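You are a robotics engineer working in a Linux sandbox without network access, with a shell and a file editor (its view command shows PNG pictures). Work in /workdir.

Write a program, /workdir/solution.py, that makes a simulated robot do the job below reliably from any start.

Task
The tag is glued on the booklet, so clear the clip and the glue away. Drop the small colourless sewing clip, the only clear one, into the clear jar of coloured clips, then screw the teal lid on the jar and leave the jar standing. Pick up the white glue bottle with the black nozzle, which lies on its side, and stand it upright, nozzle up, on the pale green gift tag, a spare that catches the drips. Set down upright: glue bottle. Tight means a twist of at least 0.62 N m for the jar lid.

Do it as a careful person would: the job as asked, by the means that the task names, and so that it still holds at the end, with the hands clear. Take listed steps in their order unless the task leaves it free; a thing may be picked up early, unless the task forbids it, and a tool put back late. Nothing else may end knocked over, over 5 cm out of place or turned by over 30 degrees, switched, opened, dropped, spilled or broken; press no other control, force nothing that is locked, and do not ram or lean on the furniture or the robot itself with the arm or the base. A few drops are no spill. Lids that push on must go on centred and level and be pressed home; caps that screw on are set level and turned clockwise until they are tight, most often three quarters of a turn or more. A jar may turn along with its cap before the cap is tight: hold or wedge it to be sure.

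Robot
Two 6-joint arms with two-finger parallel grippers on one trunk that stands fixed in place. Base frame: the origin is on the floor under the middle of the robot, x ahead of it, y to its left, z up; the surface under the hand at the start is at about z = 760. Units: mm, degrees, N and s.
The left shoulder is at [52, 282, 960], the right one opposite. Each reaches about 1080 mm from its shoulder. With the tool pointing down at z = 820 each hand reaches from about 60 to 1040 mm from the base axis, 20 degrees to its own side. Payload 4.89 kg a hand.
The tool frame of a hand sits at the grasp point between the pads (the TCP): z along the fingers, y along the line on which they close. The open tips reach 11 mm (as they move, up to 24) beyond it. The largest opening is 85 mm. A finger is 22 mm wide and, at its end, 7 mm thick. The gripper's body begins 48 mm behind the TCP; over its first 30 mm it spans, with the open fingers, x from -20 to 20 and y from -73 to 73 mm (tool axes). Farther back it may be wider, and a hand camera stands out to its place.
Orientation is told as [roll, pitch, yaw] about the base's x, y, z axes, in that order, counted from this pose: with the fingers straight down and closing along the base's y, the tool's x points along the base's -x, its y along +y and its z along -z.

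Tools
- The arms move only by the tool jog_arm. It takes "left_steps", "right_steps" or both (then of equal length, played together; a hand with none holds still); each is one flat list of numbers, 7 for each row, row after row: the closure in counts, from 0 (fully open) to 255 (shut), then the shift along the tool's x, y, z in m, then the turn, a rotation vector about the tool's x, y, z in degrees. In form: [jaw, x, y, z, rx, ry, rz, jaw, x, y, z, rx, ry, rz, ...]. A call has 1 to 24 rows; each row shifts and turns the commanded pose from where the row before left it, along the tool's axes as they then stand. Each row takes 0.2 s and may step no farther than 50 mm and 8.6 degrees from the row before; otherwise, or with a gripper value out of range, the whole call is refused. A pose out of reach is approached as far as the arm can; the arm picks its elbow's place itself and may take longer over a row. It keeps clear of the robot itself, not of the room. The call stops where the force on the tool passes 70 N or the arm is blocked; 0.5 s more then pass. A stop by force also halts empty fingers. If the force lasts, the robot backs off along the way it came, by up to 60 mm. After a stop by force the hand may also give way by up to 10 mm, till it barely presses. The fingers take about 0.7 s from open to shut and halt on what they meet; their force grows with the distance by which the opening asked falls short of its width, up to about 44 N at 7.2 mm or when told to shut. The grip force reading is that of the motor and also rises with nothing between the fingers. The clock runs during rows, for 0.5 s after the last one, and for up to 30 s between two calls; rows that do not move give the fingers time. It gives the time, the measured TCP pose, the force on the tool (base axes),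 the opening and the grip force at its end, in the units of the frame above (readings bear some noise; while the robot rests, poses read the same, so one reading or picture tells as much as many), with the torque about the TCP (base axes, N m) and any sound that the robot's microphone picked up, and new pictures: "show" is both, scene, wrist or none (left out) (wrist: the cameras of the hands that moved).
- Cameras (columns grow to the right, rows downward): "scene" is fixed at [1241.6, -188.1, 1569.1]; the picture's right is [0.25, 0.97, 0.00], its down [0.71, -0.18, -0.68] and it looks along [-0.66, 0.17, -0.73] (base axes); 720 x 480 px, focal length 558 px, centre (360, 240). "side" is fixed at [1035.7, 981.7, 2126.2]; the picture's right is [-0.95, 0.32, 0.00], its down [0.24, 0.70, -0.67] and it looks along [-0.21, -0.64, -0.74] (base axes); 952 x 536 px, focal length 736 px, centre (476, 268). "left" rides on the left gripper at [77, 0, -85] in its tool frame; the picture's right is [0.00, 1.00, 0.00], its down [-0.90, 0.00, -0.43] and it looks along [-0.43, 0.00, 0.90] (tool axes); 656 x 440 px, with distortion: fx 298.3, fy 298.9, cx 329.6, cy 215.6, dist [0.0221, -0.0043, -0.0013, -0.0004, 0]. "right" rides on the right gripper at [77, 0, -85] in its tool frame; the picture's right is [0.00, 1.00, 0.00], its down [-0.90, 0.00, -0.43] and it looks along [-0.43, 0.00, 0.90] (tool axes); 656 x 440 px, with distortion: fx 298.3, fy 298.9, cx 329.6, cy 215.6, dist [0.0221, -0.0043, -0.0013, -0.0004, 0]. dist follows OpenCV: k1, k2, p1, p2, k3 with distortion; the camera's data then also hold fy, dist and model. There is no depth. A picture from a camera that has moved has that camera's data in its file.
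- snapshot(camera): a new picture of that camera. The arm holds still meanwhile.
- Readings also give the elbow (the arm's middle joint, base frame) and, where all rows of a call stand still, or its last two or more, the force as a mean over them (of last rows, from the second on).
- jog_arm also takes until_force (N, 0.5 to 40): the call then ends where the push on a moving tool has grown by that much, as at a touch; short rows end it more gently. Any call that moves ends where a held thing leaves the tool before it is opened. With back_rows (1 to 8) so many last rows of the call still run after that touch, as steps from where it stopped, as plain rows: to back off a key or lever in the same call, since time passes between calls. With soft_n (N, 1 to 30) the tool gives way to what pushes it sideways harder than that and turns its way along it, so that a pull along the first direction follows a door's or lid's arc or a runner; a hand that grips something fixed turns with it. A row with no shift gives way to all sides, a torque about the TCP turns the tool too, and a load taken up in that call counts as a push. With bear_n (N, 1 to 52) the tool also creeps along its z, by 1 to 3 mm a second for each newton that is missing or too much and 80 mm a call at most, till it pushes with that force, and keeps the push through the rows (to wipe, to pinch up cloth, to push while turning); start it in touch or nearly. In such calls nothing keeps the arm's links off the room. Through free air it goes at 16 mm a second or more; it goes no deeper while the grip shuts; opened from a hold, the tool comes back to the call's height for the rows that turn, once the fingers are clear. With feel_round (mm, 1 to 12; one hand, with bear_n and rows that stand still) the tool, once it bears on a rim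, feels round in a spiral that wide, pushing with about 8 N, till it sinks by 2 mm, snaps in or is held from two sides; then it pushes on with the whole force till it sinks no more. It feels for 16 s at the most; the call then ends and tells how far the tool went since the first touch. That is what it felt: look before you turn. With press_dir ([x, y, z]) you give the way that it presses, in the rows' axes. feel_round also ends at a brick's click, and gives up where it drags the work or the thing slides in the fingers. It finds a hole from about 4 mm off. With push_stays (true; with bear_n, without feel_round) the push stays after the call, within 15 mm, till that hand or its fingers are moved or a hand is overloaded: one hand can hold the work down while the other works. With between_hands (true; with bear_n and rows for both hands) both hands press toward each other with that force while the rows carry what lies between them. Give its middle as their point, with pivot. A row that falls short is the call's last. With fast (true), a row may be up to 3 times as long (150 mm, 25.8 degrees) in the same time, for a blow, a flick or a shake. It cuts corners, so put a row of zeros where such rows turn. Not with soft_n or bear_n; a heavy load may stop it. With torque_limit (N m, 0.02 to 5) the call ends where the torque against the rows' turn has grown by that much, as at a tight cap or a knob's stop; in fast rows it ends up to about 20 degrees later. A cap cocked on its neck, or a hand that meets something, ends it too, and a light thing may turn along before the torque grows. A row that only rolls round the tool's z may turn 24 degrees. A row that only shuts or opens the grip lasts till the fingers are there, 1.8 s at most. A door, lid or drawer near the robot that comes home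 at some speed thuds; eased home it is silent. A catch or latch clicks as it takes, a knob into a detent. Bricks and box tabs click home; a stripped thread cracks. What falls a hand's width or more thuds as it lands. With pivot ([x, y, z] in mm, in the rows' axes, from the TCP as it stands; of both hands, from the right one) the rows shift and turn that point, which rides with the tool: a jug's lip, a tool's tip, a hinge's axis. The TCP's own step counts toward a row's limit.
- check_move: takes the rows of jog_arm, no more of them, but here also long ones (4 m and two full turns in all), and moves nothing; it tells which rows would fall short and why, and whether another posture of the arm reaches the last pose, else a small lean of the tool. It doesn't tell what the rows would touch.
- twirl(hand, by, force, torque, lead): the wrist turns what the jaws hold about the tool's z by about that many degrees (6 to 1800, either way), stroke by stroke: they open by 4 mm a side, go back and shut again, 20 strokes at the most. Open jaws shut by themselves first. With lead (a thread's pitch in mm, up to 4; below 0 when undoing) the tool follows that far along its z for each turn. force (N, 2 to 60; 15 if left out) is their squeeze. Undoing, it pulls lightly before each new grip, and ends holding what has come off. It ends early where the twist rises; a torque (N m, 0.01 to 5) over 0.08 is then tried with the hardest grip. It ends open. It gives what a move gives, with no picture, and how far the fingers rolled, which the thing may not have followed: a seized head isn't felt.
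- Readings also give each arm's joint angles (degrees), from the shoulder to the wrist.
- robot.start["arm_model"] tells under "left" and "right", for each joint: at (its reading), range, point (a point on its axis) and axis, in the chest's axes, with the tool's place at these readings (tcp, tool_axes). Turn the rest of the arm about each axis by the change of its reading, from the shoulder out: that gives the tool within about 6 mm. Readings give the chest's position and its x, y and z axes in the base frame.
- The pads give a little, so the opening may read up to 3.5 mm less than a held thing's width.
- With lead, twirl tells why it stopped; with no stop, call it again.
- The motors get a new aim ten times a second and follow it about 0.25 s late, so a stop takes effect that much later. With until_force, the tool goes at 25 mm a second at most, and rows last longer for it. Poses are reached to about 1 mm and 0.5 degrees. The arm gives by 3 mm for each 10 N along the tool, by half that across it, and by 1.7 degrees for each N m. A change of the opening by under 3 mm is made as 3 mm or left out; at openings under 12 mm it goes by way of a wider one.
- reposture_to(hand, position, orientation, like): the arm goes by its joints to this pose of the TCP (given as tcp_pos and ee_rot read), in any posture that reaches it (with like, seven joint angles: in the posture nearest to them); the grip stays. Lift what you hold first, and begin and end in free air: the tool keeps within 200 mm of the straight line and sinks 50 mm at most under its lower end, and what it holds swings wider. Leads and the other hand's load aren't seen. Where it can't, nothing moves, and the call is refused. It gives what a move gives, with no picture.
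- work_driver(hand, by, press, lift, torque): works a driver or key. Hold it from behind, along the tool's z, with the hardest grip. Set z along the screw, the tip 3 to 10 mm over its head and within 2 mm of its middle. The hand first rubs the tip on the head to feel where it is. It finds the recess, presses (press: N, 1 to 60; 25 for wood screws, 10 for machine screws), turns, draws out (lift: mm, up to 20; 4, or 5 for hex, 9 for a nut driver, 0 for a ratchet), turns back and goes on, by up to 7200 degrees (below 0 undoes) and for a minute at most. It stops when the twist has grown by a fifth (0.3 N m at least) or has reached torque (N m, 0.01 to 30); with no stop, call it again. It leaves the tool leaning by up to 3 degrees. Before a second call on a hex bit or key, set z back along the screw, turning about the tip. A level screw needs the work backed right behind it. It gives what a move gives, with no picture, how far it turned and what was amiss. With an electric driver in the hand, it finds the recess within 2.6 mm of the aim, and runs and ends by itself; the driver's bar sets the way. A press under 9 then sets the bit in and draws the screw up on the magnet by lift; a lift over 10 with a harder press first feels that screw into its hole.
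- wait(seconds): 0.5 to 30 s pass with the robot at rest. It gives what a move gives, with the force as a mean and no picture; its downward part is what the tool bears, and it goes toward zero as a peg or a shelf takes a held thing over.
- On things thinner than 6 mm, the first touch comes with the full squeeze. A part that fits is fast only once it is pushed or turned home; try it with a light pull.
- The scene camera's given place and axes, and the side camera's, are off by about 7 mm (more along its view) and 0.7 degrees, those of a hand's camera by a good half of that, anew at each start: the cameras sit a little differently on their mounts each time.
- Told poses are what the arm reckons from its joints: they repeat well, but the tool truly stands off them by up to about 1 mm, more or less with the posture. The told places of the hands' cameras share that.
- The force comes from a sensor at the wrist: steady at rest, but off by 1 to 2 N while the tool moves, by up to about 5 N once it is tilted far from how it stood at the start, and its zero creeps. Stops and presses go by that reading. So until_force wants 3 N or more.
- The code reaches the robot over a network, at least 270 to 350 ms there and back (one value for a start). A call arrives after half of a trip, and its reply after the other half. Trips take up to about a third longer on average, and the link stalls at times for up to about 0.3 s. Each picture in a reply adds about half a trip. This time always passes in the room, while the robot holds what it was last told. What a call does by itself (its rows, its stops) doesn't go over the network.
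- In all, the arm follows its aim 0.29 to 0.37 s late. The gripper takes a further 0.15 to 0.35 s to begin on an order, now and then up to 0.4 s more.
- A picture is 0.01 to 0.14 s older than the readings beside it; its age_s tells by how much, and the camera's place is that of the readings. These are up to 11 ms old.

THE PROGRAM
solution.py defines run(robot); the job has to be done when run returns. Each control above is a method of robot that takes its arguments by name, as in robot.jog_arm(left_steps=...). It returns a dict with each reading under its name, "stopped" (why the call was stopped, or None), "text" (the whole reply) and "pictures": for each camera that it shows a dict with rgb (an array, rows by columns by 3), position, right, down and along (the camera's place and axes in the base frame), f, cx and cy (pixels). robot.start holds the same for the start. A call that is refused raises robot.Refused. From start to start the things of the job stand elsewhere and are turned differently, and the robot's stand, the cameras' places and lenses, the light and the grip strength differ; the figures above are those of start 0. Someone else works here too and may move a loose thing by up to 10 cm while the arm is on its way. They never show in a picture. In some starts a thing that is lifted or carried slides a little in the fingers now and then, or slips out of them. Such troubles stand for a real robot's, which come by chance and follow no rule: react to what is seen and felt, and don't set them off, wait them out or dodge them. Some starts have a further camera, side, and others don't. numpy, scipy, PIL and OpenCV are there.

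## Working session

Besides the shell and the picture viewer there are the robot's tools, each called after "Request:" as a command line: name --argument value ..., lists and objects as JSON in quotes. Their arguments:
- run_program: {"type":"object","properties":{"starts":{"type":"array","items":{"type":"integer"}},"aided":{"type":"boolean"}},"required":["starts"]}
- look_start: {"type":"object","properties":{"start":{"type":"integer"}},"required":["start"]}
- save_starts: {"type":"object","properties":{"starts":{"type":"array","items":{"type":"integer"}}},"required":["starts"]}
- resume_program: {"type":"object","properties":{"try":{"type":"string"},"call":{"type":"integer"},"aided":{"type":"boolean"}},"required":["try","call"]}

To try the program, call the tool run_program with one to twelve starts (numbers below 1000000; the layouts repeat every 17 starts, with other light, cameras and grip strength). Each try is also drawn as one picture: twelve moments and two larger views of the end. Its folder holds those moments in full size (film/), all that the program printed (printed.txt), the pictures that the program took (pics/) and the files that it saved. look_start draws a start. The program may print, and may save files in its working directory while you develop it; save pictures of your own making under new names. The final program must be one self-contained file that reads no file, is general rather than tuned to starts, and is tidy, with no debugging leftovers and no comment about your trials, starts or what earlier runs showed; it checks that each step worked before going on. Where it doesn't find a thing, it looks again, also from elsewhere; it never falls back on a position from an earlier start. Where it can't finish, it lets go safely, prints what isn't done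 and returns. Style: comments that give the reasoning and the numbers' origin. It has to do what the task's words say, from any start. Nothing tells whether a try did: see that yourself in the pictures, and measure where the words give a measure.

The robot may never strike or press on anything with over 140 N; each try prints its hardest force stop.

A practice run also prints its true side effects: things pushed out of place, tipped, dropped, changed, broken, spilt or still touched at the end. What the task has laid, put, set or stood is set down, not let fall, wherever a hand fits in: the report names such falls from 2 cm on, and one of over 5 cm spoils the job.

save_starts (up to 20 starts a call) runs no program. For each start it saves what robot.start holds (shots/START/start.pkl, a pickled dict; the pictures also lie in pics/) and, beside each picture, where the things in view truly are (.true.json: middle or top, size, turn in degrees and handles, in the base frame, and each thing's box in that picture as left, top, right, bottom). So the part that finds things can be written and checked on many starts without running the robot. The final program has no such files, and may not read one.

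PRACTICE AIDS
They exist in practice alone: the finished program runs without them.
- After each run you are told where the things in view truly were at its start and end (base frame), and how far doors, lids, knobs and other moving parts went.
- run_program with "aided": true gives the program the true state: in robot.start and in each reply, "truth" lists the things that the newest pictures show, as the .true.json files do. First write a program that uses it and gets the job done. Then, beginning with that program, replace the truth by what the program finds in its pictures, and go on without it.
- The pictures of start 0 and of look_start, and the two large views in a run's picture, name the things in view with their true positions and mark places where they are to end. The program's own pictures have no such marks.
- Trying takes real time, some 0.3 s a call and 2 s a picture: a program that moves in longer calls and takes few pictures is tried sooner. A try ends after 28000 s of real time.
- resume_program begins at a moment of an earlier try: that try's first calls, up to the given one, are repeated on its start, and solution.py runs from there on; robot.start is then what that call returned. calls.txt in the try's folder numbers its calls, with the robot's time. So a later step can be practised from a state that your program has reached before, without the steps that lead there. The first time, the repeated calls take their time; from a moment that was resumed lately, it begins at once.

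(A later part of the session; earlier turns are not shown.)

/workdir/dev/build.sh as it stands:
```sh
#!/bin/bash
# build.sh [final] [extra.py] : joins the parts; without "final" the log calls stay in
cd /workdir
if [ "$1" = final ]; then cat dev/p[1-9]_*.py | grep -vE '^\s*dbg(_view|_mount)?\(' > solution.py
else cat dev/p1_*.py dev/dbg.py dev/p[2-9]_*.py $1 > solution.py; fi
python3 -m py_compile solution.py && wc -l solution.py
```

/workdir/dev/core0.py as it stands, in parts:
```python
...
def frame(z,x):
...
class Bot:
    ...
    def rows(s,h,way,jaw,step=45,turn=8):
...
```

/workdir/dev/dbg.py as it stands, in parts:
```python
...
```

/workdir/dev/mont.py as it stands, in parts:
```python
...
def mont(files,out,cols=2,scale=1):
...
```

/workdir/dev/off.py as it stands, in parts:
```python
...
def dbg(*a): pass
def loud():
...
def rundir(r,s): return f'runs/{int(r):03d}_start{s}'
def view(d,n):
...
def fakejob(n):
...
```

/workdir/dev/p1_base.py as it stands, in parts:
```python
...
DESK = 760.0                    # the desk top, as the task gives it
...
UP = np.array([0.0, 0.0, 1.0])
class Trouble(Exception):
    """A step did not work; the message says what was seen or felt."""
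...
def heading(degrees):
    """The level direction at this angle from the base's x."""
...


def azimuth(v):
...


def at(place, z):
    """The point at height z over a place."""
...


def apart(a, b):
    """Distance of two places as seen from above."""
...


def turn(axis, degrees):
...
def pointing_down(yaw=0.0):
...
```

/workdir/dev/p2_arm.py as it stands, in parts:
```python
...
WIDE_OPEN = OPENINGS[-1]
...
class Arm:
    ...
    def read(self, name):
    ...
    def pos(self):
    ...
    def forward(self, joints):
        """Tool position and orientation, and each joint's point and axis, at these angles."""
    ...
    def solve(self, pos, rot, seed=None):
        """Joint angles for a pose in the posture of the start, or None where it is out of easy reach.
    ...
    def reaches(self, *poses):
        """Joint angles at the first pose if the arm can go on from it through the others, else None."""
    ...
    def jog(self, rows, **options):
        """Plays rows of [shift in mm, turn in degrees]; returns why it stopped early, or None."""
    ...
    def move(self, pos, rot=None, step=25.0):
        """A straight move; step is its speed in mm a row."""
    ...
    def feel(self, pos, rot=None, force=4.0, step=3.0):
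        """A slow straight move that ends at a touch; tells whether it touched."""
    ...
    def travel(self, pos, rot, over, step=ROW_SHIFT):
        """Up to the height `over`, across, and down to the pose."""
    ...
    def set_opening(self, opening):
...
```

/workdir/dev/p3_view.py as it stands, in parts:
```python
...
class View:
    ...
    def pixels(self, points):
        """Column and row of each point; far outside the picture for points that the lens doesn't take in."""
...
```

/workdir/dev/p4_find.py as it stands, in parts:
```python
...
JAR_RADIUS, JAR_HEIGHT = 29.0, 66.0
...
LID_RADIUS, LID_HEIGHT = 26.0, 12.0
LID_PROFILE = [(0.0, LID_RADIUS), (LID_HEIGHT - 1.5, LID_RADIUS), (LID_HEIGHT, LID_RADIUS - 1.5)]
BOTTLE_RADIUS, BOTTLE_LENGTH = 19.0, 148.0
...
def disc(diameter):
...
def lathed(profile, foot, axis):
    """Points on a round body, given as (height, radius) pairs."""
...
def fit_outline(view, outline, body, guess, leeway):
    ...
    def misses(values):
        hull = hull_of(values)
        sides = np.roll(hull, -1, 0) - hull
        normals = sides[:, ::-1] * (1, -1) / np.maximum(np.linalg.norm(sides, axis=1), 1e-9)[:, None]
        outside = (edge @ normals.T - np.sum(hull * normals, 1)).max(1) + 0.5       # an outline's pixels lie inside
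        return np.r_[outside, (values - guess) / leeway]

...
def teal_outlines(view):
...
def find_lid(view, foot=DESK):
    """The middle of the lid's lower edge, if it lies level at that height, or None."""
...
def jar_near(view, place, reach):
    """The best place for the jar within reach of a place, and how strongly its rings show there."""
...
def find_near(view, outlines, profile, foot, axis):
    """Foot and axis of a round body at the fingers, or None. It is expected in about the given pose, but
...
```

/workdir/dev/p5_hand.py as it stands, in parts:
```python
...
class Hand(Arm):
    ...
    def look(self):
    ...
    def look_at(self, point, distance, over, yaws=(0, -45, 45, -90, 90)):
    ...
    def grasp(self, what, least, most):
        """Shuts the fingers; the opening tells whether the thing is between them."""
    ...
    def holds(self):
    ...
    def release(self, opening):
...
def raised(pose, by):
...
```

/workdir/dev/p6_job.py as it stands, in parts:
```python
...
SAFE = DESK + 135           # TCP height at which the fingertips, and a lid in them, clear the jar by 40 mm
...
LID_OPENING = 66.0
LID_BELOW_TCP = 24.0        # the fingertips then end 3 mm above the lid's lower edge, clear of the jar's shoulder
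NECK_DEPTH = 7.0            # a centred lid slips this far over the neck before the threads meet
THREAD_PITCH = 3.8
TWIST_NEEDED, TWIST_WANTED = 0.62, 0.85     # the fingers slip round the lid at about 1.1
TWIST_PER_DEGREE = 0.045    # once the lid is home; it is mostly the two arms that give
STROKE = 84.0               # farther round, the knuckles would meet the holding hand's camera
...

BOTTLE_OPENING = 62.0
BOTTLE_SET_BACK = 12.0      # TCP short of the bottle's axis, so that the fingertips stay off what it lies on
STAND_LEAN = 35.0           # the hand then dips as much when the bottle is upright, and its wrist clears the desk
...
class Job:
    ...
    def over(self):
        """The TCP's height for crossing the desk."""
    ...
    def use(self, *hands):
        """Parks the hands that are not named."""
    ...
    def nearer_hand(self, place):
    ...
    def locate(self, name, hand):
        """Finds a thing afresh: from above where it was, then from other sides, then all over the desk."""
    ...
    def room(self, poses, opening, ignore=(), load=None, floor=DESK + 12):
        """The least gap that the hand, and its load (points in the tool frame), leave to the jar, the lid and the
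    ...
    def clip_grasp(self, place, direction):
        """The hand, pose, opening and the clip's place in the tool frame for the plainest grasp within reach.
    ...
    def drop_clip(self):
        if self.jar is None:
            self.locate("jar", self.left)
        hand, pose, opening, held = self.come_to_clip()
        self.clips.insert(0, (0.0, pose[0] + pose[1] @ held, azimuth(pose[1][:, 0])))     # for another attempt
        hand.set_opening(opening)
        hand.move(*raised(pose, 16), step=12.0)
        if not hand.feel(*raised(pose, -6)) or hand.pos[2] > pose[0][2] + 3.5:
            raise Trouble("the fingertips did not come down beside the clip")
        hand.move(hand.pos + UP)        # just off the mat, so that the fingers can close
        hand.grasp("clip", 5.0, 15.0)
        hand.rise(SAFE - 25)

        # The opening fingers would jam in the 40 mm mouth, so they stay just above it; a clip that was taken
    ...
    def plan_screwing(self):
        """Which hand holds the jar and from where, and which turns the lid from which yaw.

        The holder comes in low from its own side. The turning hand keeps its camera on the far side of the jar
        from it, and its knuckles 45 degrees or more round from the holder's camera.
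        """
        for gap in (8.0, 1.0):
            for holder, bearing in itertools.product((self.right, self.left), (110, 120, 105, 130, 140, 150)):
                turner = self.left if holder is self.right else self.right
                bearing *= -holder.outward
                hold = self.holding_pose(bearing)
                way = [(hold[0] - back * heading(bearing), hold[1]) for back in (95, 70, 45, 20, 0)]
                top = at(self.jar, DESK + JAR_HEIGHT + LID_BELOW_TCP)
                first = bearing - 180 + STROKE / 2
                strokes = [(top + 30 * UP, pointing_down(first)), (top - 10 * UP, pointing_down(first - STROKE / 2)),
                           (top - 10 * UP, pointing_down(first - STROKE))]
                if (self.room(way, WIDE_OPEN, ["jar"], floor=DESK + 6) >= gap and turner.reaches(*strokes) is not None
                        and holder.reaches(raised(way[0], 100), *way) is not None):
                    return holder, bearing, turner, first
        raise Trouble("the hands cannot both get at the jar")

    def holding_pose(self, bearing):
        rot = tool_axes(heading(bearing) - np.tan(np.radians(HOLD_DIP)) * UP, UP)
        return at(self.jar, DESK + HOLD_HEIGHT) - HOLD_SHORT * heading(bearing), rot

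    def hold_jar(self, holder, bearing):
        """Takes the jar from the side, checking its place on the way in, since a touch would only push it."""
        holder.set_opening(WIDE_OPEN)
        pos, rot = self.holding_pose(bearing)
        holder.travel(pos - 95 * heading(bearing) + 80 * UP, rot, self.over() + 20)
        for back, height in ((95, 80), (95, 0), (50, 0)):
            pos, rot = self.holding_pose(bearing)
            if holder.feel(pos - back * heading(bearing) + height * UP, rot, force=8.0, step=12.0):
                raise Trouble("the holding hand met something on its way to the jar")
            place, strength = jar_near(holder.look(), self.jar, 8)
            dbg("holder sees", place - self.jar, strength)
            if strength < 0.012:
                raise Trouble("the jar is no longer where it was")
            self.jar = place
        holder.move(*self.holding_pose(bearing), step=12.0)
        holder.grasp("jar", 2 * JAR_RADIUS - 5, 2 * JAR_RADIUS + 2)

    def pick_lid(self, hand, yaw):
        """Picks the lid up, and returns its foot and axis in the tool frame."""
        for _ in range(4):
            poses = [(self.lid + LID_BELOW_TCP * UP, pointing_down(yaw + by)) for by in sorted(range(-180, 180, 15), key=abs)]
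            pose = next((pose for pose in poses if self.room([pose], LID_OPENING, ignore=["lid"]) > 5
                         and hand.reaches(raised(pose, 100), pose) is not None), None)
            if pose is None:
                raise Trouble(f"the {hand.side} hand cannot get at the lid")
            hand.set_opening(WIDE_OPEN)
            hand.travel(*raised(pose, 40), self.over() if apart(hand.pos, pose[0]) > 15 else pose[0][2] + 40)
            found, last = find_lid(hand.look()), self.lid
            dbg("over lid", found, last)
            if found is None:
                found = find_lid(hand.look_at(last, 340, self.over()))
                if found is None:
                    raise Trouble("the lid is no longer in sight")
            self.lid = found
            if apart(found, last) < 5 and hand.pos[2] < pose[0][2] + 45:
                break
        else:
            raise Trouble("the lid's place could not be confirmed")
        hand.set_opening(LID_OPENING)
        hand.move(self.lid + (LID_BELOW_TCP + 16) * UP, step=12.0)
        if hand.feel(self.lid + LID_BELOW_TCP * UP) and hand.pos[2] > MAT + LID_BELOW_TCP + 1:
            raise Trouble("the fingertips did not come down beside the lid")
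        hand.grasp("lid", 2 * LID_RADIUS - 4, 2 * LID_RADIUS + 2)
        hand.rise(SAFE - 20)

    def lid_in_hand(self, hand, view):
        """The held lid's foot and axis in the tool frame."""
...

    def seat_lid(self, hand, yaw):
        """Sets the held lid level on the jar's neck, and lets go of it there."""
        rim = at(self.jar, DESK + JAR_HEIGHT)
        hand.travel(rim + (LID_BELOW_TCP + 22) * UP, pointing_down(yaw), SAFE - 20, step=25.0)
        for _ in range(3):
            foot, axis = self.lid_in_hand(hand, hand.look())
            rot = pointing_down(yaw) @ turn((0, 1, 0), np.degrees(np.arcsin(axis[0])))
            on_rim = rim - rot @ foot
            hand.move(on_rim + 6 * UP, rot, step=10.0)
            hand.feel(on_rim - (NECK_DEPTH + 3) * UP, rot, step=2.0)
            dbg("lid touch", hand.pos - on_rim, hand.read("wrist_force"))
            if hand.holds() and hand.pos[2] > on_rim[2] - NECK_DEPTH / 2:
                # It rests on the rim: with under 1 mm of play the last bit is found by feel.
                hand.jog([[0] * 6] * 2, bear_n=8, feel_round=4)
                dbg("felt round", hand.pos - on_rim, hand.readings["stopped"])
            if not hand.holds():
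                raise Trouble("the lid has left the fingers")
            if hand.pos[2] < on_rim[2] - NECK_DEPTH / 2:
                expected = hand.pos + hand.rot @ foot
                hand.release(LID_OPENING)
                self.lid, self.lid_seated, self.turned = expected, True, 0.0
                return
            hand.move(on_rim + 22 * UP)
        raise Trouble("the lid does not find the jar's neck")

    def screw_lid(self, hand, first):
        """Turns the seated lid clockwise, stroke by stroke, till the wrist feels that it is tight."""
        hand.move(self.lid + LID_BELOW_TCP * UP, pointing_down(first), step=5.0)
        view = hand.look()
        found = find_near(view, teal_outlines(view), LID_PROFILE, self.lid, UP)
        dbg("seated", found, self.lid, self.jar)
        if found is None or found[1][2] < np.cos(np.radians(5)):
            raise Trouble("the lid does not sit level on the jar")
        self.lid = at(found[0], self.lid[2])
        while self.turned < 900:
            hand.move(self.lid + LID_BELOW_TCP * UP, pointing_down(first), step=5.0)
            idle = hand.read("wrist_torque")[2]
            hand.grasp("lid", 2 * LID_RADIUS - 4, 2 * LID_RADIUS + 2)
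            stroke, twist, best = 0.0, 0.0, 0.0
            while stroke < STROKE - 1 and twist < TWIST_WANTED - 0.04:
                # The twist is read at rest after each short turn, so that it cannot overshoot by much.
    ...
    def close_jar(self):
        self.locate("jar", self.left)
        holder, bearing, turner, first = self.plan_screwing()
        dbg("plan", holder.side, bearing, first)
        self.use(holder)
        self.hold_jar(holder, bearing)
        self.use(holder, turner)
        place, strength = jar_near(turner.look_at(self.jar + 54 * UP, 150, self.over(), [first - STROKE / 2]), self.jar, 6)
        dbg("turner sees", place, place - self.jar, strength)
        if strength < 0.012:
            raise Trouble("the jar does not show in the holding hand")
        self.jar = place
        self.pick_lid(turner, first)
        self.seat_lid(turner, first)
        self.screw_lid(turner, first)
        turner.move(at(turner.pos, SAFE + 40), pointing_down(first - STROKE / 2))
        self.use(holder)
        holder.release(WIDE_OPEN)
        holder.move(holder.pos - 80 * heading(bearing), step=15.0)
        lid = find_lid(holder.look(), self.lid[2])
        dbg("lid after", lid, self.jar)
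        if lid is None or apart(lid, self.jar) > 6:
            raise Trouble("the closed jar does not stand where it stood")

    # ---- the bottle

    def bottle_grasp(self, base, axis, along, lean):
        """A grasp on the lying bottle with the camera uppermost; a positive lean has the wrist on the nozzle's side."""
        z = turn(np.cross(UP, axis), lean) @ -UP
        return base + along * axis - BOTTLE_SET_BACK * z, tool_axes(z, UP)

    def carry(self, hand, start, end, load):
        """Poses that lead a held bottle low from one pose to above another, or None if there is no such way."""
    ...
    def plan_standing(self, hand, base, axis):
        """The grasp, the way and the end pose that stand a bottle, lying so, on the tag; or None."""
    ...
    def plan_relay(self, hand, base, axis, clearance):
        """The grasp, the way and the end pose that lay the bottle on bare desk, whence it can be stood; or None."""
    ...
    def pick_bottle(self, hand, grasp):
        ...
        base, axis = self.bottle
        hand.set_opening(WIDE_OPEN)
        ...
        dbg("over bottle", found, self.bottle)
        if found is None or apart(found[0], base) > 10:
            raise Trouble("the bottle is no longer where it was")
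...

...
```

```bash
cd /workdir && python3 - <<'E'
s=open('dev/p6_job.py').read()
a=s.index("        for gap in (8.0, 1.0):\n            for holder"); b=s.index("    def holding_pose")
s=s[:a]+'''        plans = []
        for holder, bearing in itertools.product(self.hands, range(90, 141, 5)):
            turner = self.left if holder is self.right else self.right
            bearing *= -holder.outward
            hold = self.holding_pose(bearing)
            way = [(hold[0] - back * heading(bearing), hold[1]) for back in (HOLD_STAND_OFF, HOLD_STAND_OFF / 2, 0)]
            gap = self.room(way, WIDE_OPEN, ["jar"], floor=DESK + 6)
            top = at(self.jar, DESK + JAR_HEIGHT + LID_BELOW_TCP)
            first = bearing - 180 + STROKE / 2
            strokes = [(top + rise * UP, pointing_down(first - by)) for rise, by in ((45, 0), (-10, 0), (-10, STROKE))]
            if (gap > 1 and holder.reaches(raised(way[0], 110), *way) is not None and turner.reaches(*strokes) is not None
                    and self.lid_grasp(turner, first) is not None):
                # Best is a holder with room to both sides and its wrist well above the desk.
                wrist = holder.forward(holder.solve(*hold))[2][3, 2] - DESK
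                plans.append((2 * min(gap, 20) + min(wrist, 160) - abs(abs(bearing) - 110) / 5 + 5 * (holder is self.right),
                              holder, bearing, turner, first))
        if not plans:
            raise Trouble("the hands cannot both get at the jar")
        return max(plans, key=lambda plan: plan[0])[1:]

'''+s[b:]
s=s.replace("pos - 95 * heading(bearing) + 80 * UP, rot, self.over() + 20)","pos - HOLD_STAND_OFF * heading(bearing) + 80 * UP, rot, self.over())")
s=s.replace("        for back, height in ((95, 80), (95, 0), (50, 0)):","        for height in (80, 0):").replace("holder.feel(pos - back * heading(bearing) + height","holder.feel(pos - HOLD_STAND_OFF * heading(bearing) + height")
s=s.replace("\nBOTTLE_OPENING =","HOLD_STAND_OFF = 55.0       # its fingertips are then 20 mm short of the glass\n\nBOTTLE_OPENING =")
s=s.replace("holder.pos - 80 * heading(bearing)","holder.pos - HOLD_STAND_OFF * heading(bearing)")
s=s.replace('''    def pick_lid(self, hand, yaw):
        """Picks the lid up, and returns its foot and axis in the tool frame."""
        for _ in range(4):
            poses = [(self.lid + LID_BELOW_TCP * UP, pointing_down(yaw + by)) for by in sorted(range(-180, 180, 15), key=abs)]
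            pose = next((pose for pose in poses if self.room([pose], LID_OPENING, ignore=["lid"]) > 5
                         and hand.reaches(raised(pose, 100), pose) is not None), None)
''','''    def lid_grasp(self, hand, yaw):
        """A grasp on the lid from above, as near to this yaw as the things beside it allow, or None."""
        poses = ((self.lid + LID_BELOW_TCP * UP, pointing_down(yaw + by)) for by in sorted(range(-180, 180, 15), key=abs))
        return next((pose for pose in poses if self.room([pose], LID_OPENING, ["lid"]) > 5
                     and hand.reaches(raised(pose, 45), pose) is not None), None)

    def pick_lid(self, hand, yaw):
        for _ in range(4):
            pose = self.lid_grasp(hand, yaw)
''')
s=s.replace('''        self.locate("jar", self.left)
        holder, bearing''','''        self.locate("jar", self.left)
        if self.lid is None:
            self.locate("lid", self.left)
        holder, bearing''')
open('dev/p6_job.py','w').write(s)
E
cat > dev/t14.py <<'E'
exec(open('/workdir/dev/off.py').read())
for n in range(17):
    J,T=fakejob(n); t=time.time(); o=[n]
    c=T['sewing clip']; h,pose,op,held=J.clip_grasp(np.array(c['centre'],float),c['yaw']); o+=[h.side,held[0],op,'%.1f'%(time.time()-t)]; t=time.time()
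    p=J.plan_screwing(); o+=['|',p[0].side,p[1],'%.1f'%(time.time()-t)]; t=time.time(); J.lid_seated=True
    fx=T['clip jar']['centre'][0]-750
    def clearance(P): return np.minimum.reduce([P[:,0]-520-fx,827+fx-P[:,0],np.hypot(*(P-J.jar)[:,:2].T)-35,np.hypot(*(P-J.tag)[:,:2].T)-40])
    s=J.plan_standing(J.right,*J.bottle); r=J.plan_relay(J.right,*J.bottle,clearance)
    o+=['| tag',J.tag[:2].round(),s is not None]
    if r is not None:
        g,way,end=r; b=end[0]+end[1]@g[1].T@(J.bottle[0]-g[0]); a=end[1]@g[1].T@J.bottle[1]
        g2,way2,end2=J.plan_standing(J.right,b,a)
        o+=['lean %.0f'%np.degrees(np.arcsin(g[1][:,2]@J.bottle[1])),'lift %.0f'%(way[0][0][2]-g[0][2]),'to',b[:2].round(),'az %.0f'%azimuth(a),'stand az %.0f'%azimuth(end2[1][:,2]),'lift %.0f'%(way2[0][0][2]-g2[0][2]),J.right.solve(*end2).round()]
    print(*o,'%.1f'%(time.time()-t))
E
python3 dev/t14.py
```

```text
0 left -0.0 22.0 0.0 | right 110.0 0.2 | tag [ 675. -191.] False lean 35 lift 50 to [ 765. -220.] az 86 stand az 86 lift 71 [ -11.   36.  107.  133.   36. -102.] 0.1
1 right -0.0 22.0 0.0 | right 110.0 0.2 | tag [557. -55.] False lean 35 lift 50 to [ 671. -178.] az 56 stand az 56 lift 71 [  9.  39. 131. 214.  53. -32.] 0.1
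2 left -0.0 22.0 0.0 | right 110.0 0.2 | tag [ 686. -360.] False lean 35 lift 50 to [ 671. -208.] az 56 stand az 56 lift 71 [-27.  34. 121. 164.  36. -78.] 0.1
3 left -0.0 22.0 0.0 | right 115.0 0.8 | tag [ 595. -279.] False lean 35 lift 50 to [ 671. -178.] az 56 stand az 56 lift 71 [-23.  30. 137. 182.  36. -71.] 0.2
4 left -0.0 22.0 0.0 | right 110.0 0.2 | tag [ 698. -333.] False lean 35 lift 50 to [ 671. -208.] az 56 stand az 56 lift 71 [-24.  36. 119. 169.  36. -73.] 0.1
5 left -0.0 22.0 0.0 | right 115.0 0.2 | tag [ 639. -371.] False lean 35 lift 50 to [ 641. -148.] az 56 stand az 56 lift 71 [-31.  30. 128. 162.  35. -85.] 0.1
6 left -0.0 22.0 0.0 | right 110.0 0.2 | tag [609. -19.] False lean 35 lift 50 to [ 671. -238.] az 56 stand az 56 lift 71 [ 12.  42. 121. 208.  55. -29.] 0.1
7 right 6.0 22.0 0.0 | right 110.0 0.2 | tag [ 626. -325.] False lean 35 lift 50 to [ 671. -208.] az 56 stand az 56 lift 71 [-27.  30. 131. 172.  36. -78.] 0.1
8 left -0.0 22.0 0.0 | right 115.0 0.3 | tag [ 638. -288.] False lean 35 lift 50 to [ 641. -178.] az 56 stand az 56 lift 71 [-22.  33. 130. 179.  37. -69.] 0.1
9 left -0.0 22.0 0.0 | right 110.0 0.2 | tag [611. -11.] False lean 35 lift 50 to [ 671. -178.] az 56 stand az 56 lift 71 [ 13.  42. 120. 208.  56. -28.] 0.1
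10 left -0.0 22.0 0.0 | right 115.0 0.8 | tag [609. -10.] False lean 35 lift 50 to [ 641. -148.] az 56 stand az 56 lift 71 [ 13.  42. 120. 208.  56. -28.] 0.1
11 left -0.0 22.0 0.0 | right 110.0 0.2 | tag [ 578. -300.] False lean 35 lift 50 to [ 671. -178.] az 56 stand az 56 lift 71 [-27.  27. 140. 177.  36. -78.] 0.1
12 left -0.0 22.0 0.0 | right 110.0 0.2 | tag [ 588. -100.] False lean 35 lift 50 to [ 671. -178.] az 56 stand az 56 lift 71 [  2.  38. 130. 209.  48. -38.] 0.1
13 left -0.0 22.0 0.0 | right 110.0 0.4 | tag [ 774. -271.] False lean 35 lift 50 to [ 701. -208.] az 56 stand az 56 lift 71 [-15.  43. 106. 174.  39. -59.] 0.2
14 left -0.0 22.0 0.0 | right 110.0 0.2 | tag [599. -76.] False lean 35 lift 50 to [ 671. -178.] az 56 stand az 56 lift 71 [  5.  39. 127. 208.  50. -35.] 0.1
15 left -0.0 22.0 0.0 | right 110.0 0.4 | tag [ 738. -308.] False lean 35 lift 50 to [ 795. -220.] az 86 stand az 86 lift 71 [ -20.   41.   92.  112.   38. -116.] 0.3
16 left -0.0 22.0 0.0 | right 110.0 0.2 | tag [ 651. -314.] False lean 35 lift 50 to [ 671. -208.] az 56 stand az 56 lift 71 [-24.  33. 127. 174.  36. -73.] 0.1
```

```bash
cd /workdir && dev/build.sh
```

```text
1347 solution.py
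```

Request:
run_program --starts '[0]'

```text
start 0: the program ran to its end; ended at 677 s after 331 calls; force stops 0; side effects: none; picture: runs/012_start0/film.png
truly, at the start (base frame, mm): sewing clip middle [915.0, 132.0, 765.0], turned -6.0 degrees; clip jar middle [750.0, 30.0, 793.0], turned -90.0 degrees; glue bottle middle [951.0, 14.0, 782.0], turned 146.0 degrees; plain gift tag middle [684.0, -191.0, 760.0], turned -86.0 degrees; tag end middle [657.0, -192.0, 760.0], turned to 0.0 degrees (shut 0.0, open 80.0); jar lid middle [750.0, 160.0, 766.0], turned -90.0 degrees
truly, at the end (base frame, mm): sewing clip middle [733.0, 29.0, 774.0], turned -89.0 degrees; clip jar middle [750.0, 30.0, 793.0], turned -89.0 degrees; glue bottle middle [951.0, 14.0, 782.0], turned 146.0 degrees; plain gift tag middle [684.0, -191.0, 760.0], turned -86.0 degrees; tag end middle [657.0, -192.0, 760.0], turned to 0.0 degrees (shut 0.0, open 80.0)
truly, parts that move: tag end turns from 0 (shut) to 80 (open) degrees: 0 at the start, 0 to 0 on the way, 0 at the end; clip jaw turns from 0 (shut) to 32 (open) degrees: -0 at the start, -0 to -0 on the way, -0 at the end; clip jaw turns from 0 (shut) to 32 (open) degrees: -0 at the start, -0 to -0 on the way, -0 at the end; clip jaw turns from 0 (shut) to 32 (open) degrees: -0 at the start, -0 to -0 on the way, -0 at the end; clip jaw turns from 0 (shut) to 32 (open) degrees: -0 at the start, -0 to -0 on the way, -0 at the end; clip jaw turns from 0 (shut) to 32 (open) degrees: -0 at the start, -0 to -0 on the way, -0 at the end; clip jaw turns from 0 (shut) to 32 (open) degrees: -0 at the start, -0 to -0 on the way, -0 at the end; clip jaw turns from 0 (shut) to 32 (open) degrees: -0 at the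 start, -0 to -0 on the way, -0 at the end
Could not screw the lid on the jar: the left arm fell short of [753.  29. 840.].
Could not screw the lid on the jar: the jar is nowhere to be seen.
Could not screw the lid on the jar: the jar is nowhere to be seen.
Could not screw the lid on the jar: the jar is nowhere to be seen.
Could not screw the lid on the jar: the jar is nowhere to be seen.
Could not screw the lid on the jar: the jar is nowhere to be seen.
Not done: screw the lid on the jar; stand the glue bottle on the green tag.
```

```bash
cd /workdir && grep -v "saw [ltb]" runs/012_start0/log.txt | sed -n '20,70p' | cut -c1-170
```

```text
74   close [(0.9219586159499028, array([914. , 132.2, 766. ]), 175.03025790049466)]
84 grasp clip 9.9 [913.6, 132.2, 787.7]
92 view 10 left [751.7, 28.2, 880.0]
92 over jar [750.0, 30.2, 760.0] [751.22, 28.71, 760.0]
97 view 11 left [749.8, 30.2, 853.9]
97 at mouth [0.0, 0.4, 0.0] 0.074 [-0.2, 0.0, 0.31]
106 view 12 left [769.6, 32.2, 930.8]
110 view 13 left [754.1, 32.2, 1009.6]
116 view 14 left [749.1, 42.1, 971.0]
116   saw jar [749.2, 29.4, 760.0]
116 plan right 110.0 -28.0
132 view 15 right [770.6, -29.5, 868.2]
132 holder sees [1.2, 0.0, 0.0] 0.13
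138 view 16 right [771.2, -29.9, 789.6]
138 holder sees [-0.4, 1.4, 0.0] 0.097
143 grasp jar 56.7 [752.7, 23.5, 790.0]
151 view 17 left [765.5, -8.5, 876.5]
151 turner sees [750.2, 30.2, 760.0] [0.2, -0.6, 0.0] 0.092
160 view 18 left [748.3, 160.7, 823.9]
160 over lid [750.84, 159.77, 760.0] [748.95, 161.2, 760.0]
169 grasp lid 51.9 [749.9, 159.3, 784.4]
175 view 19 left [750.5, 31.0, 872.9]
175 near [2.89, -0.86, -3.37, -2.64] 1.0
175 lid in hand [-3.23, 0.6, 27.36] [0.05, 0.0, -1.0]
180 lid touch [0.14, -0.63, -2.38] [0.0, 0.3, -0.1]
188 felt round [2.74, -1.83, -10.48] stopped in row 2 (left hand): it sank and bears again, or is held from two sides; the commanded pose is now the measured one
192 view 20 left [752.9, 28.8, 839.6]
192 near [-0.28, 0.16, 1.21, -2.61] 1.0
192 seated (array([752.8,  28.5, 816.7]), array([-0.,  0.,  1.])) [752.81, 28.5, 815.51] [750.2, 30.2, 760.0]
197 grasp lid 51.9 [752.8, 28.2, 839.8]
198    turn 14 0.06 [752.5, 27.9, 839.7] [-1.1, -1.4, 2.3]
199    turn 28 0.05 [752.2, 27.5, 839.6] [-2.4, -2.1, 3.1]
200    turn 42 0.07 [752.0, 27.4, 839.5] [-4.9, -2.2, 3.0]
202    turn 56 0.05 [751.7, 27.2, 839.4] [-5.2, -1.2, 3.4]
203    turn 70 0.08 [751.5, 27.2, 839.3] [-6.0, -3.1, 2.5]
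204    turn 84 0.07 [750.7, 27.2, 839.1] [-8.4, -2.4, 3.5]
214 grasp lid 51.6 [755.3, 28.2, 840.6]
215    turn 98 0.07 [755.0, 27.4, 840.2] [-3.8, -4.2, 1.4]
216    turn 112 0.09 [754.5, 26.9, 840.3] [-5.6, -6.4, 2.2]
217    turn 126 0.1 [753.6, 26.3, 840.3] [-7.1, -6.5, 2.4]
219    turn 140 0.1 [752.8, 26.2, 840.1] [-9.7, -7.3, 2.6]
220    turn 154 0.11 [752.2, 25.8, 840.3] [-11.9, -7.7, 3.1]
221    turn 168 0.1 [751.4, 26.0, 839.8] [-14.8, -7.3, 3.8]
249 view 21 left [755.0, 32.9, 1007.9]
255 view 22 left [749.4, 41.7, 970.8]
264 view 23 left [752.2, 18.8, 970.7]
272 view 24 left [619.8, 200.4, 1018.7]
276 view 25 left [829.8, 161.5, 950.7]
282 view 26 left [841.1, 149.9, 960.0]
291 view 27 left [780.0, 60.0, 960.3]
302 view 28 right [620.3, -200.3, 1020.0]
```

```bash
cd /workdir && cat > dev/t15.py <<'E'
exec(open('/workdir/dev/off.py').read())
d=rundir(12,0); ims=[]
for n in (18,19,20):
    v=view(d,n); foot={18:np.array([750,160,760.]),19:v.hand_pos+24.4*v.hand_rot[:,2],20:np.array([750,30,819.])}[n]
    px=v.pixels(lathed(LID_PROFILE,foot,UP)); c=px.mean(0); k=3; M=np.array([[k,0,300-k*c[0]],[0,k,300-k*c[1]]])
    im=cv2.warpAffine((255*(v.rgb/255.)**0.7).astype(np.uint8),M,(600,600),flags=cv2.INTER_CUBIC)
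    for o in teal_outlines(v):
        for q in o[::2]*k+M[:,2]: cv2.circle(im,tuple(np.round(q).astype(int)),1,(255,255,0),-1)
    cv2.polylines(im,[cv2.convexHull(np.round(px*k+M[:,2]).astype(np.int32))],True,(255,0,0),1)
    ims.append(im)
mont(ims,'view/a.png',3,1)
E
python3 dev/t15.py; awk '$2>186 && $2<240' runs/012_start0/calls.txt | tr '\n' ';' | sed 's/ s jog_arm//g'
```

```text
96 187.9;97 189.7;98 191.0;99 192.4 s wait;100 192.8 s snapshot;101 194.2;102 196.7;103 198.0;104 199.2;105 200.5;106 201.8;107 203.2;108 204.5;109 207.6;110 211.0;111 213.5;112 214.8;113 216.0;114 217.3;115 218.6;116 219.8;117 221.1;118 224.1;119 227.4;120 229.0;121 230.8;122 234.1;123 235.8;124 237.8;125 239.3;
```

View /workdir/view/a.png

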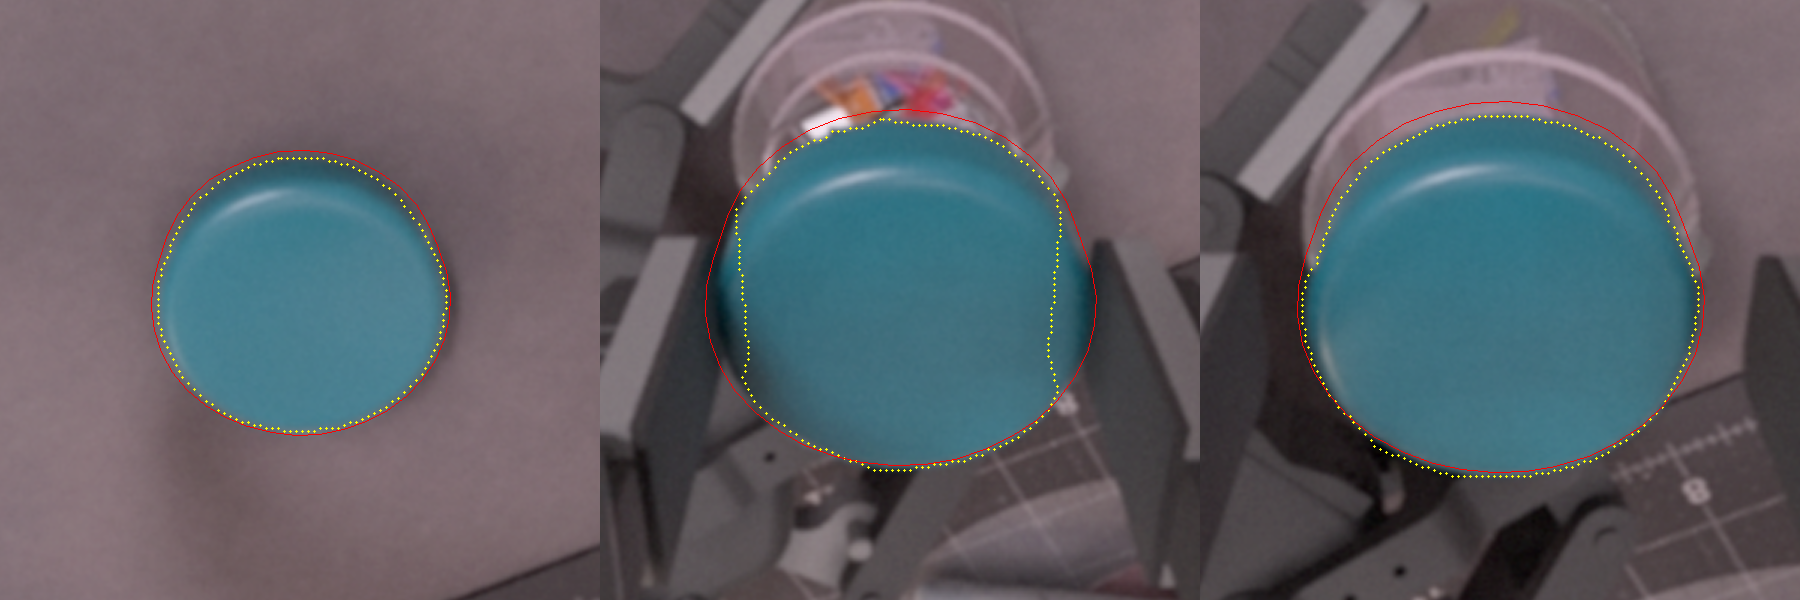

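```bash
cd /workdir && cat > dev/t16.py <<'E'
exec(open('/workdir/dev/off.py').read())
items=[]
for d in (rundir(12,0),rundir(11,0)):
    for n in range(1,21):
        if not os.path.exists(f'{d}/v{n:03d}.pkl'): continue
        v=view(d,n); z=760
        if '012' in d and n==19: z=v.hand_pos[2]-24.4
        if '012' in d and n==20: z=819
        f=find_lid(v,z)
        if f is None: continue
        o=min(teal_outlines(v),key=lambda o:np.linalg.norm(o.mean(0)-v.pixels(f)))
        free=cv2.erode(v.clear,disc(7),borderValue=0); e=o[free[o[:,1],o[:,0]]>0].astype(float)
        if np.linalg.norm(v.pos-f)<300: items.append((v,f,e,n))
print([(i[3],round(np.linalg.norm(i[0].pos-i[1]))) for i in items])
def miss(v,pts,e):
    P=v.pixels(pts); hull=P[cv2.convexHull(P.astype(np.float32),returnPoints=False)[:,0]]
    s=np.roll(hull,-1,0)-hull; N=s[:,::-1]*(1,-1)/np.linalg.norm(s,axis=1)[:,None]
    return (e@N.T-np.sum(hull*N,1)).max(1)+0.5
def prof(p): return [(0,p[0]),(p[1],p[2]),(p[4],p[3])]
def res(x):
    return np.concatenate([miss(v,lathed(prof(x),f+at(x[6+2*k:8+2*k],0),UP),e)-x[5] for k,(v,f,e,n) in enumerate(items)]+[(x[:5]-[25.5,9.5,25.5,23.5,12])*0.5])
r=least_squares(res,np.r_[25.5,9.5,25.5,23.5,12,0,np.zeros(2*len(items))],loss='cauchy',f_scale=0.7)
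print(r.x[:6],np.median(np.abs(r.fun)))
for k,(v,f,e,n) in enumerate(items): print(n,v.side,f+at(r.x[6+2*k:8+2*k],0),v.hand_pos)
E
python3 dev/t16.py
```

```text
[(2, 273), (10, 255), (11, 234), (12, 291), (18, 166), (20, 127), (2, 272), (12, 291)]
[25.16 10.35 25.81 24.63 12.76 -0.67] 0.2803707027332486
2 left [749.56 160.29 760.  ] [829.7 160.1 949.7]
10 left [749.94 161.16 760.  ] [751.7  28.2 880. ]
11 left [749.64 161.22 760.  ] [749.8  30.2 853.9]
12 left [749.32 161.02 760.  ] [769.6  32.2 930.8]
18 left [750.03 160.16 760.  ] [748.3 160.7 823.9]
20 left [750.55  29.64 819.  ] [752.9  28.8 839.6]
2 left [750.05 160.13 760.  ] [829.7 159.1 949.5]
12 left [750.11 160.49 760.  ] [768.9  31.5 932.6]
```

```bash
cd /workdir && cp solution.py view/sol_012.py && cat > dev/e6.py <<'E'
def run(robot):
    b=Bot(robot); print([k for k in robot.start.keys() if 'left' not in k and 'right' not in k])
    def p(tag): s=b.s; print(tag,s['left_tcp_pos'],s['left_ee_rot'],s['left_wrist_force'],s['left_opening'],s['t'],s['stopped'])
    p('start')
    b.s=robot.jog_arm(left_steps=[57,0,0,0,0,0,0]);p('open')
    b.s=robot.wait(seconds=1);p('wait')
    b.s=robot.jog_arm(left_steps=[57,0,0,0,0,0,0]);p('still')
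    b.s=robot.jog_arm(left_steps=[57,0,0,0,0,0,-7]*12);p('back')
    b.s=robot.wait(seconds=1);p('wait')
    b.s=robot.jog_arm(left_steps=[57,0,0,0,0,0,7]*12);p('forth')
    b.s=robot.jog_arm(left_steps=[57,0,0,0,0,0,-7]*12);p('back')
E
cat dev/core0.py dev/e6.py > solution.py
```

```text
(no output)
```

Request:
resume_program --try "012_start0" --call 108

```text
start 0: the program ran to its end; ended at 223 s after 7 calls; force stops 0; side effects: clip jar is still touched; picture: runs/013_start0/film.png
truly, at the start (base frame, mm): sewing clip middle [915.0, 132.0, 765.0], turned -6.0 degrees; clip jar middle [750.0, 30.0, 793.0], turned -90.0 degrees; glue bottle middle [951.0, 14.0, 782.0], turned 146.0 degrees; plain gift tag middle [684.0, -191.0, 760.0], turned -86.0 degrees; tag end middle [657.0, -192.0, 760.0], turned to 0.0 degrees (shut 0.0, open 80.0); jar lid middle [750.0, 160.0, 766.0], turned -90.0 degrees
truly, at the end (base frame, mm): sewing clip middle [734.0, 32.0, 778.0], turned -95.0 degrees; clip jar middle [750.0, 30.0, 793.0], turned -89.0 degrees; glue bottle middle [951.0, 14.0, 782.0], turned 146.0 degrees; plain gift tag middle [684.0, -191.0, 760.0], turned -86.0 degrees; clip jaw middle [754.0, 28.0, 789.0], turned to -0.0 degrees (shut 0.0, open 32.0); sewing clip middle [756.0, 30.0, 789.0], turned -90.0 degrees; sewing clip middle [753.0, 25.0, 779.0], turned 1.0 degrees; clip jaw middle [755.0, 22.0, 779.0], turned to -0.0 degrees (shut 0.0, open 32.0); jar lid middle [750.0, 30.0, 824.0], turned -172.0 degrees; clip jaw middle [759.0, 38.0, 779.0], turned to -0.0 degrees (shut 0.0, open 32.0); sewing clip middle [757.0, 40.0, 779.0], turned 3.0 degrees; sewing clip middle [748.0, 30.0, 769.0], turned 91.0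 degrees; clip jaw middle [751.0, 32.0, 769.0], turned to -0.0 degrees (shut 0.0, open 32.0); clip jaw middle [734.0, 31.0, 776.0], turned to -0.0 degrees (shut 0.0, open 32.0); clip jaw middle [764.0, 29.0, 769.0], turned to -0.0 degrees (shut 0.0, open 32.0); sewing clip middle [739.0, 30.0, 769.0], turned -89.0 degrees
truly, parts that move: tag end turns from 0 (shut) to 80 (open) degrees: 0 at the start, 0 to 0 on the way, 0 at the end; clip jaw turns from 0 (shut) to 32 (open) degrees: -0 at the start, -0 to -0 on the way, -0 at the end; clip jaw turns from 0 (shut) to 32 (open) degrees: -0 at the start, -0 to -0 on the way, -0 at the end; clip jaw turns from 0 (shut) to 32 (open) degrees: -0 at the start, -0 to -0 on the way, -0 at the end; clip jaw turns from 0 (shut) to 32 (open) degrees: -0 at the start, -0 to -0 on the way, -0 at the end; clip jaw turns from 0 (shut) to 32 (open) degrees: -0 at the start, -0 to -0 on the way, -0 at the end; clip jaw turns from 0 (shut) to 32 (open) degrees: -0 at the start, -0 to -0 on the way, -0 at the end; clip jaw turns from 0 (shut) to 32 (open) degrees: -0 at the start, -0 to -0 on the way, -0 at the end
['stopped', 'text', 't', 'chest position', 'chest axes', 'pictures', 'arm_model']
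start [750.8, 27.3, 839.1] [-0.1, -0.5, -111.5] [-8.4, -2.4, 3.5] 51.9 204.5 None
open [749.4, 27.1, 839.1] [0.1, -0.4, -111.5] [-0.1, -0.7, -0.1] 65.7 207.6 None
wait [749.3, 27.0, 839.1] [0.1, -0.4, -111.5] [-0.5, -0.2, -0.3] 65.7 209.5 None
still [749.3, 27.0, 839.1] [0.1, -0.4, -111.5] [-0.3, -0.3, -0.5] 65.7 210.8 None
back [752.9, 27.9, 838.8] [0.2, -0.1, -27.7] [-0.5, 0.0, -0.2] 65.7 214.2 None
wait [752.9, 28.0, 838.8] [0.2, -0.1, -27.8] [-0.4, 0.3, -0.3] 65.7 216.1 None
forth [752.9, 27.8, 838.3] [0.1, -0.2, -111.9] [-0.3, 0.2, -0.2] 65.7 219.6 None
back [752.6, 27.8, 838.7] [0.2, -0.2, -27.8] [-0.3, 0.5, -0.3] 65.7 223.0 None
```

```bash
cd /workdir
python3 - <<'E'
s=open('dev/p4_find.py').read()
s=s.replace("LID_PROFILE = [(0.0, LID_RADIUS), (LID_HEIGHT - 1.5, LID_RADIUS), (LID_HEIGHT, LID_RADIUS - 1.5)]","LID_PROFILE = [(0.0, 25.1), (10.3, 25.7), (12.7, 24.5)]      # height and radius, fitted to its silhouettes")
s=s.replace(".max(1) + 0.5       # an outline's pixels lie inside",".max(1) + 1.0       # an outline's pixels lie inside")
open('dev/p4_find.py','w').write(s)
s=open('dev/p6_job.py').read()
a=s.index("    def seat_lid(self"); b=s.index("    # ---- the bottle")
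s=s[:a]+'''    def seat_lid(self, hand, yaw):
        """Sets the held lid level on the jar's neck, and lets go of it there."""
        rim = at(self.jar, DESK + JAR_HEIGHT)
        for _ in range(3):
            hand.travel(rim + (LID_BELOW_TCP + 22) * UP, pointing_down(yaw), SAFE - 23, step=25.0)
            foot, axis = self.lid_in_hand(hand, hand.look())
            rot = pointing_down(yaw) @ turn((0, 1, 0), np.degrees(np.arcsin(axis[0])))
            on_rim = rim - rot @ foot
            hand.move(on_rim + 6 * UP, rot, step=10.0)
            hand.feel(on_rim - (NECK_DEPTH + 3) * UP, rot, step=2.0)
            dbg("lid touch", hand.pos - on_rim, hand.read("wrist_force"))
            if hand.holds() and hand.pos[2] > on_rim[2] - NECK_DEPTH + 2.5:
                # It rests on the rim: with under 1 mm of play the last bit is found by feel.
                hand.jog([[0] * 6] * 2, bear_n=8, feel_round=4)
                dbg("felt round", hand.pos - on_rim, hand.readings["stopped"])
            if not hand.holds():
                raise Trouble("the lid has left the fingers")
            if hand.pos[2] < on_rim[2] - NECK_DEPTH / 2:
                hand.release(LID_OPENING)
                self.lid, self.lid_seated, self.turned = rim - NECK_DEPTH * UP, True, 0.0
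                return
        raise Trouble("the lid does not find the jar's neck")

    def screw_lid(self, hand, first):
        """Turns the seated lid clockwise, stroke by stroke, till the wrist feels that it is tight."""
        hand.set_opening(LID_OPENING)
        hand.travel(self.lid + (LID_BELOW_TCP + 20) * UP, pointing_down(first), SAFE - 28, step=15.0)
        view = hand.look()
        found = find_near(view, teal_outlines(view), LID_PROFILE, self.lid, UP)
        dbg("seated", found, self.lid, self.jar)
        if found is None or found[1][2] < np.cos(np.radians(5)) or np.linalg.norm(found[0] - self.lid) > 4.5:
            raise Trouble("the lid does not sit level on the jar's neck")
        while self.turned < 900:
            hand.move(self.lid + LID_BELOW_TCP * UP, pointing_down(first), step=5.0)
            stroke, twist = self.turn_lid(hand)
            self.turned += stroke
            self.lid[2] = max(self.lid[2] - THREAD_PITCH * stroke / 360, DESK + JAR_HEIGHT - NECK_DEPTH - 3)
            if twist > TWIST_ENOUGH:
                return
            # Back by the same rows: the load leaves the arm off its commanded pose till it next moves.
            hand.jog([[0, 0, 0, 0, 0, -stroke / 6]] * 6)
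        raise Trouble("the lid does not get tight")

    def turn_lid(self, hand):
        """Grips the lid, turns it by one stroke at most and lets go; returns the turn and the greatest twist."""
        idle = hand.read("wrist_torque")[2]
        hand.grasp("lid", 2 * LID_RADIUS - 4, 2 * LID_RADIUS + 2)
        stroke, twist = 0.0, 0.0
        while stroke < STROKE - 1 and twist < TWIST_WANTED - 0.04:
            # The twist is read at rest after each short turn, so that it cannot overshoot by much.
            step = float(np.clip((TWIST_WANTED - twist) / TWIST_PER_DEGREE, 2.0, min(14.0, STROKE - stroke + 1)))
            if hand.jog([[0, 0, THREAD_PITCH * step / 360, 0, 0, step]]) or not hand.holds():
                raise Trouble("the hand was stopped while it turned the lid")
            stroke += step
            before, twist = twist, max(twist, hand.read("wrist_torque")[2] - idle)
            dbg("   turn", round(self.turned + stroke), round(hand.read("wrist_torque")[2] - idle, 2), hand.pos, hand.read("wrist_force"))
            if TWIST_ENOUGH < twist < before + 0.01:
                break       # a weaker grip slips round the lid here, but past what is needed
        hand.release(LID_OPENING)
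        return stroke, twist

    def jar_in(self, view, reach):
        """Renews the jar's place from a close view: by its rings while it is open, else by its lid."""
        if self.lid_seated:
            place = find_lid(view, self.lid[2])
        else:
            place, strength = jar_near(view, self.jar, reach)
            dbg("rings", strength)
            place = place if strength > 0.02 else None
        dbg("jar_in", place, self.jar)
        if place is None or apart(place, self.jar) > reach:
            raise Trouble("the jar is no longer where it was")
        self.jar = at(place, DESK)
        if self.lid_seated:
            self.lid = place

    def close_jar(self):
        if self.lid_seated:     # an earlier attempt got that far; the lid's size in the picture tells if it is still up there
            hand = self.nearer_hand(self.jar)
            self.use(hand)
            self.lid = find_lid(hand.look_at(self.jar, 340, self.over()), self.lid[2])
            self.lid_seated = self.lid is not None
        if self.lid_seated:
            self.jar = at(self.lid, DESK)
        else:
            self.locate("jar", self.left)
            if self.lid is None:
                self.locate("lid", self.left)
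        holder, bearing, turner, first = self.plan_screwing()
        dbg("plan", holder.side, bearing, first)
        self.use(holder)
        self.hold_jar(holder, bearing)
        self.use(holder, turner)
        # The arms' readings disagree by a mm or two, so the turning hand looks for itself.
        self.jar_in(turner.look_at(self.jar + 54 * UP, 150, self.over(), [first - STROKE / 2]), 6)
        if not self.lid_seated:
            self.pick_lid(turner, first)
            self.seat_lid(turner, first)
        self.screw_lid(turner, first)
        turner.move(at(turner.pos, SAFE + 40), pointing_down(first - STROKE / 2))
        self.use(holder)
        holder.release(WIDE_OPEN)
        holder.move(holder.pos - HOLD_STAND_OFF * heading(bearing), step=15.0)
        self.jar_in(holder.look(), 6)       # the closed jar still stands in its place

'''+s[b:]
s=s.replace('''            place, strength = jar_near(holder.look(), self.jar, 8)
            dbg("holder sees", place - self.jar, strength)
            if strength < 0.012:
                raise Trouble("the jar is no longer where it was")
            self.jar = place
''','''            self.jar_in(holder.look(), 8)
''')
s=s.replace("TWIST_NEEDED, TWIST_WANTED = 0.62, 0.85     # the fingers slip round the lid at about 1.1","TWIST_ENOUGH = 0.62 + 0.08  # what the task asks, and what the wrist's reading may be off by\nTWIST_WANTED = 0.85         # well over that, and under the 1.1 at which the fingers slip round the lid")
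s=s.replace("                    and self.lid_grasp(turner, first) is not None):","                    and (self.lid_seated or self.lid_grasp(turner, first) is not None)):")
s=s.replace("""            if found is None or apart(found[0], base) > 10""","""            if found is None or apart(found[0], base) > 10""")
open('dev/p6_job.py','w').write(s)
E
dev/build.sh; python3 - <<'E'
exec(open('/workdir/dev/off.py').read())
loud(); d=rundir(12,0)
v=view(d,19); print(find_near(v,teal_outlines(v),LID_PROFILE,v.hand_pos+24*v.hand_rot[:,2],-v.hand_rot[:,2]))
v=view(d,20); print(find_near(v,teal_outlines(v),LID_PROFILE,np.array([750,30,819.]),UP))
v=view(d,18); print(find_near(v,teal_outlines(v),LID_PROFILE,np.array([750,160,760.]),UP))
E
```

```text
1365 solution.py
near [ 0.63  0.28 -0.63 -0.66] 1.0
(array([751.15,  31.26, 848.27]), array([-0.01,  0.  ,  1.  ]))
near [ 0.49 -0.33  0.12 -0.76] 1.0
(array([750.56,  29.63, 819.12]), array([-0.01,  0.01,  1.  ]))
near [ 0.1   0.12 -0.14 -0.52] 1.0
(array([750.15, 160.09, 759.87]), array([-0.01,  0.  ,  1.  ]))
```

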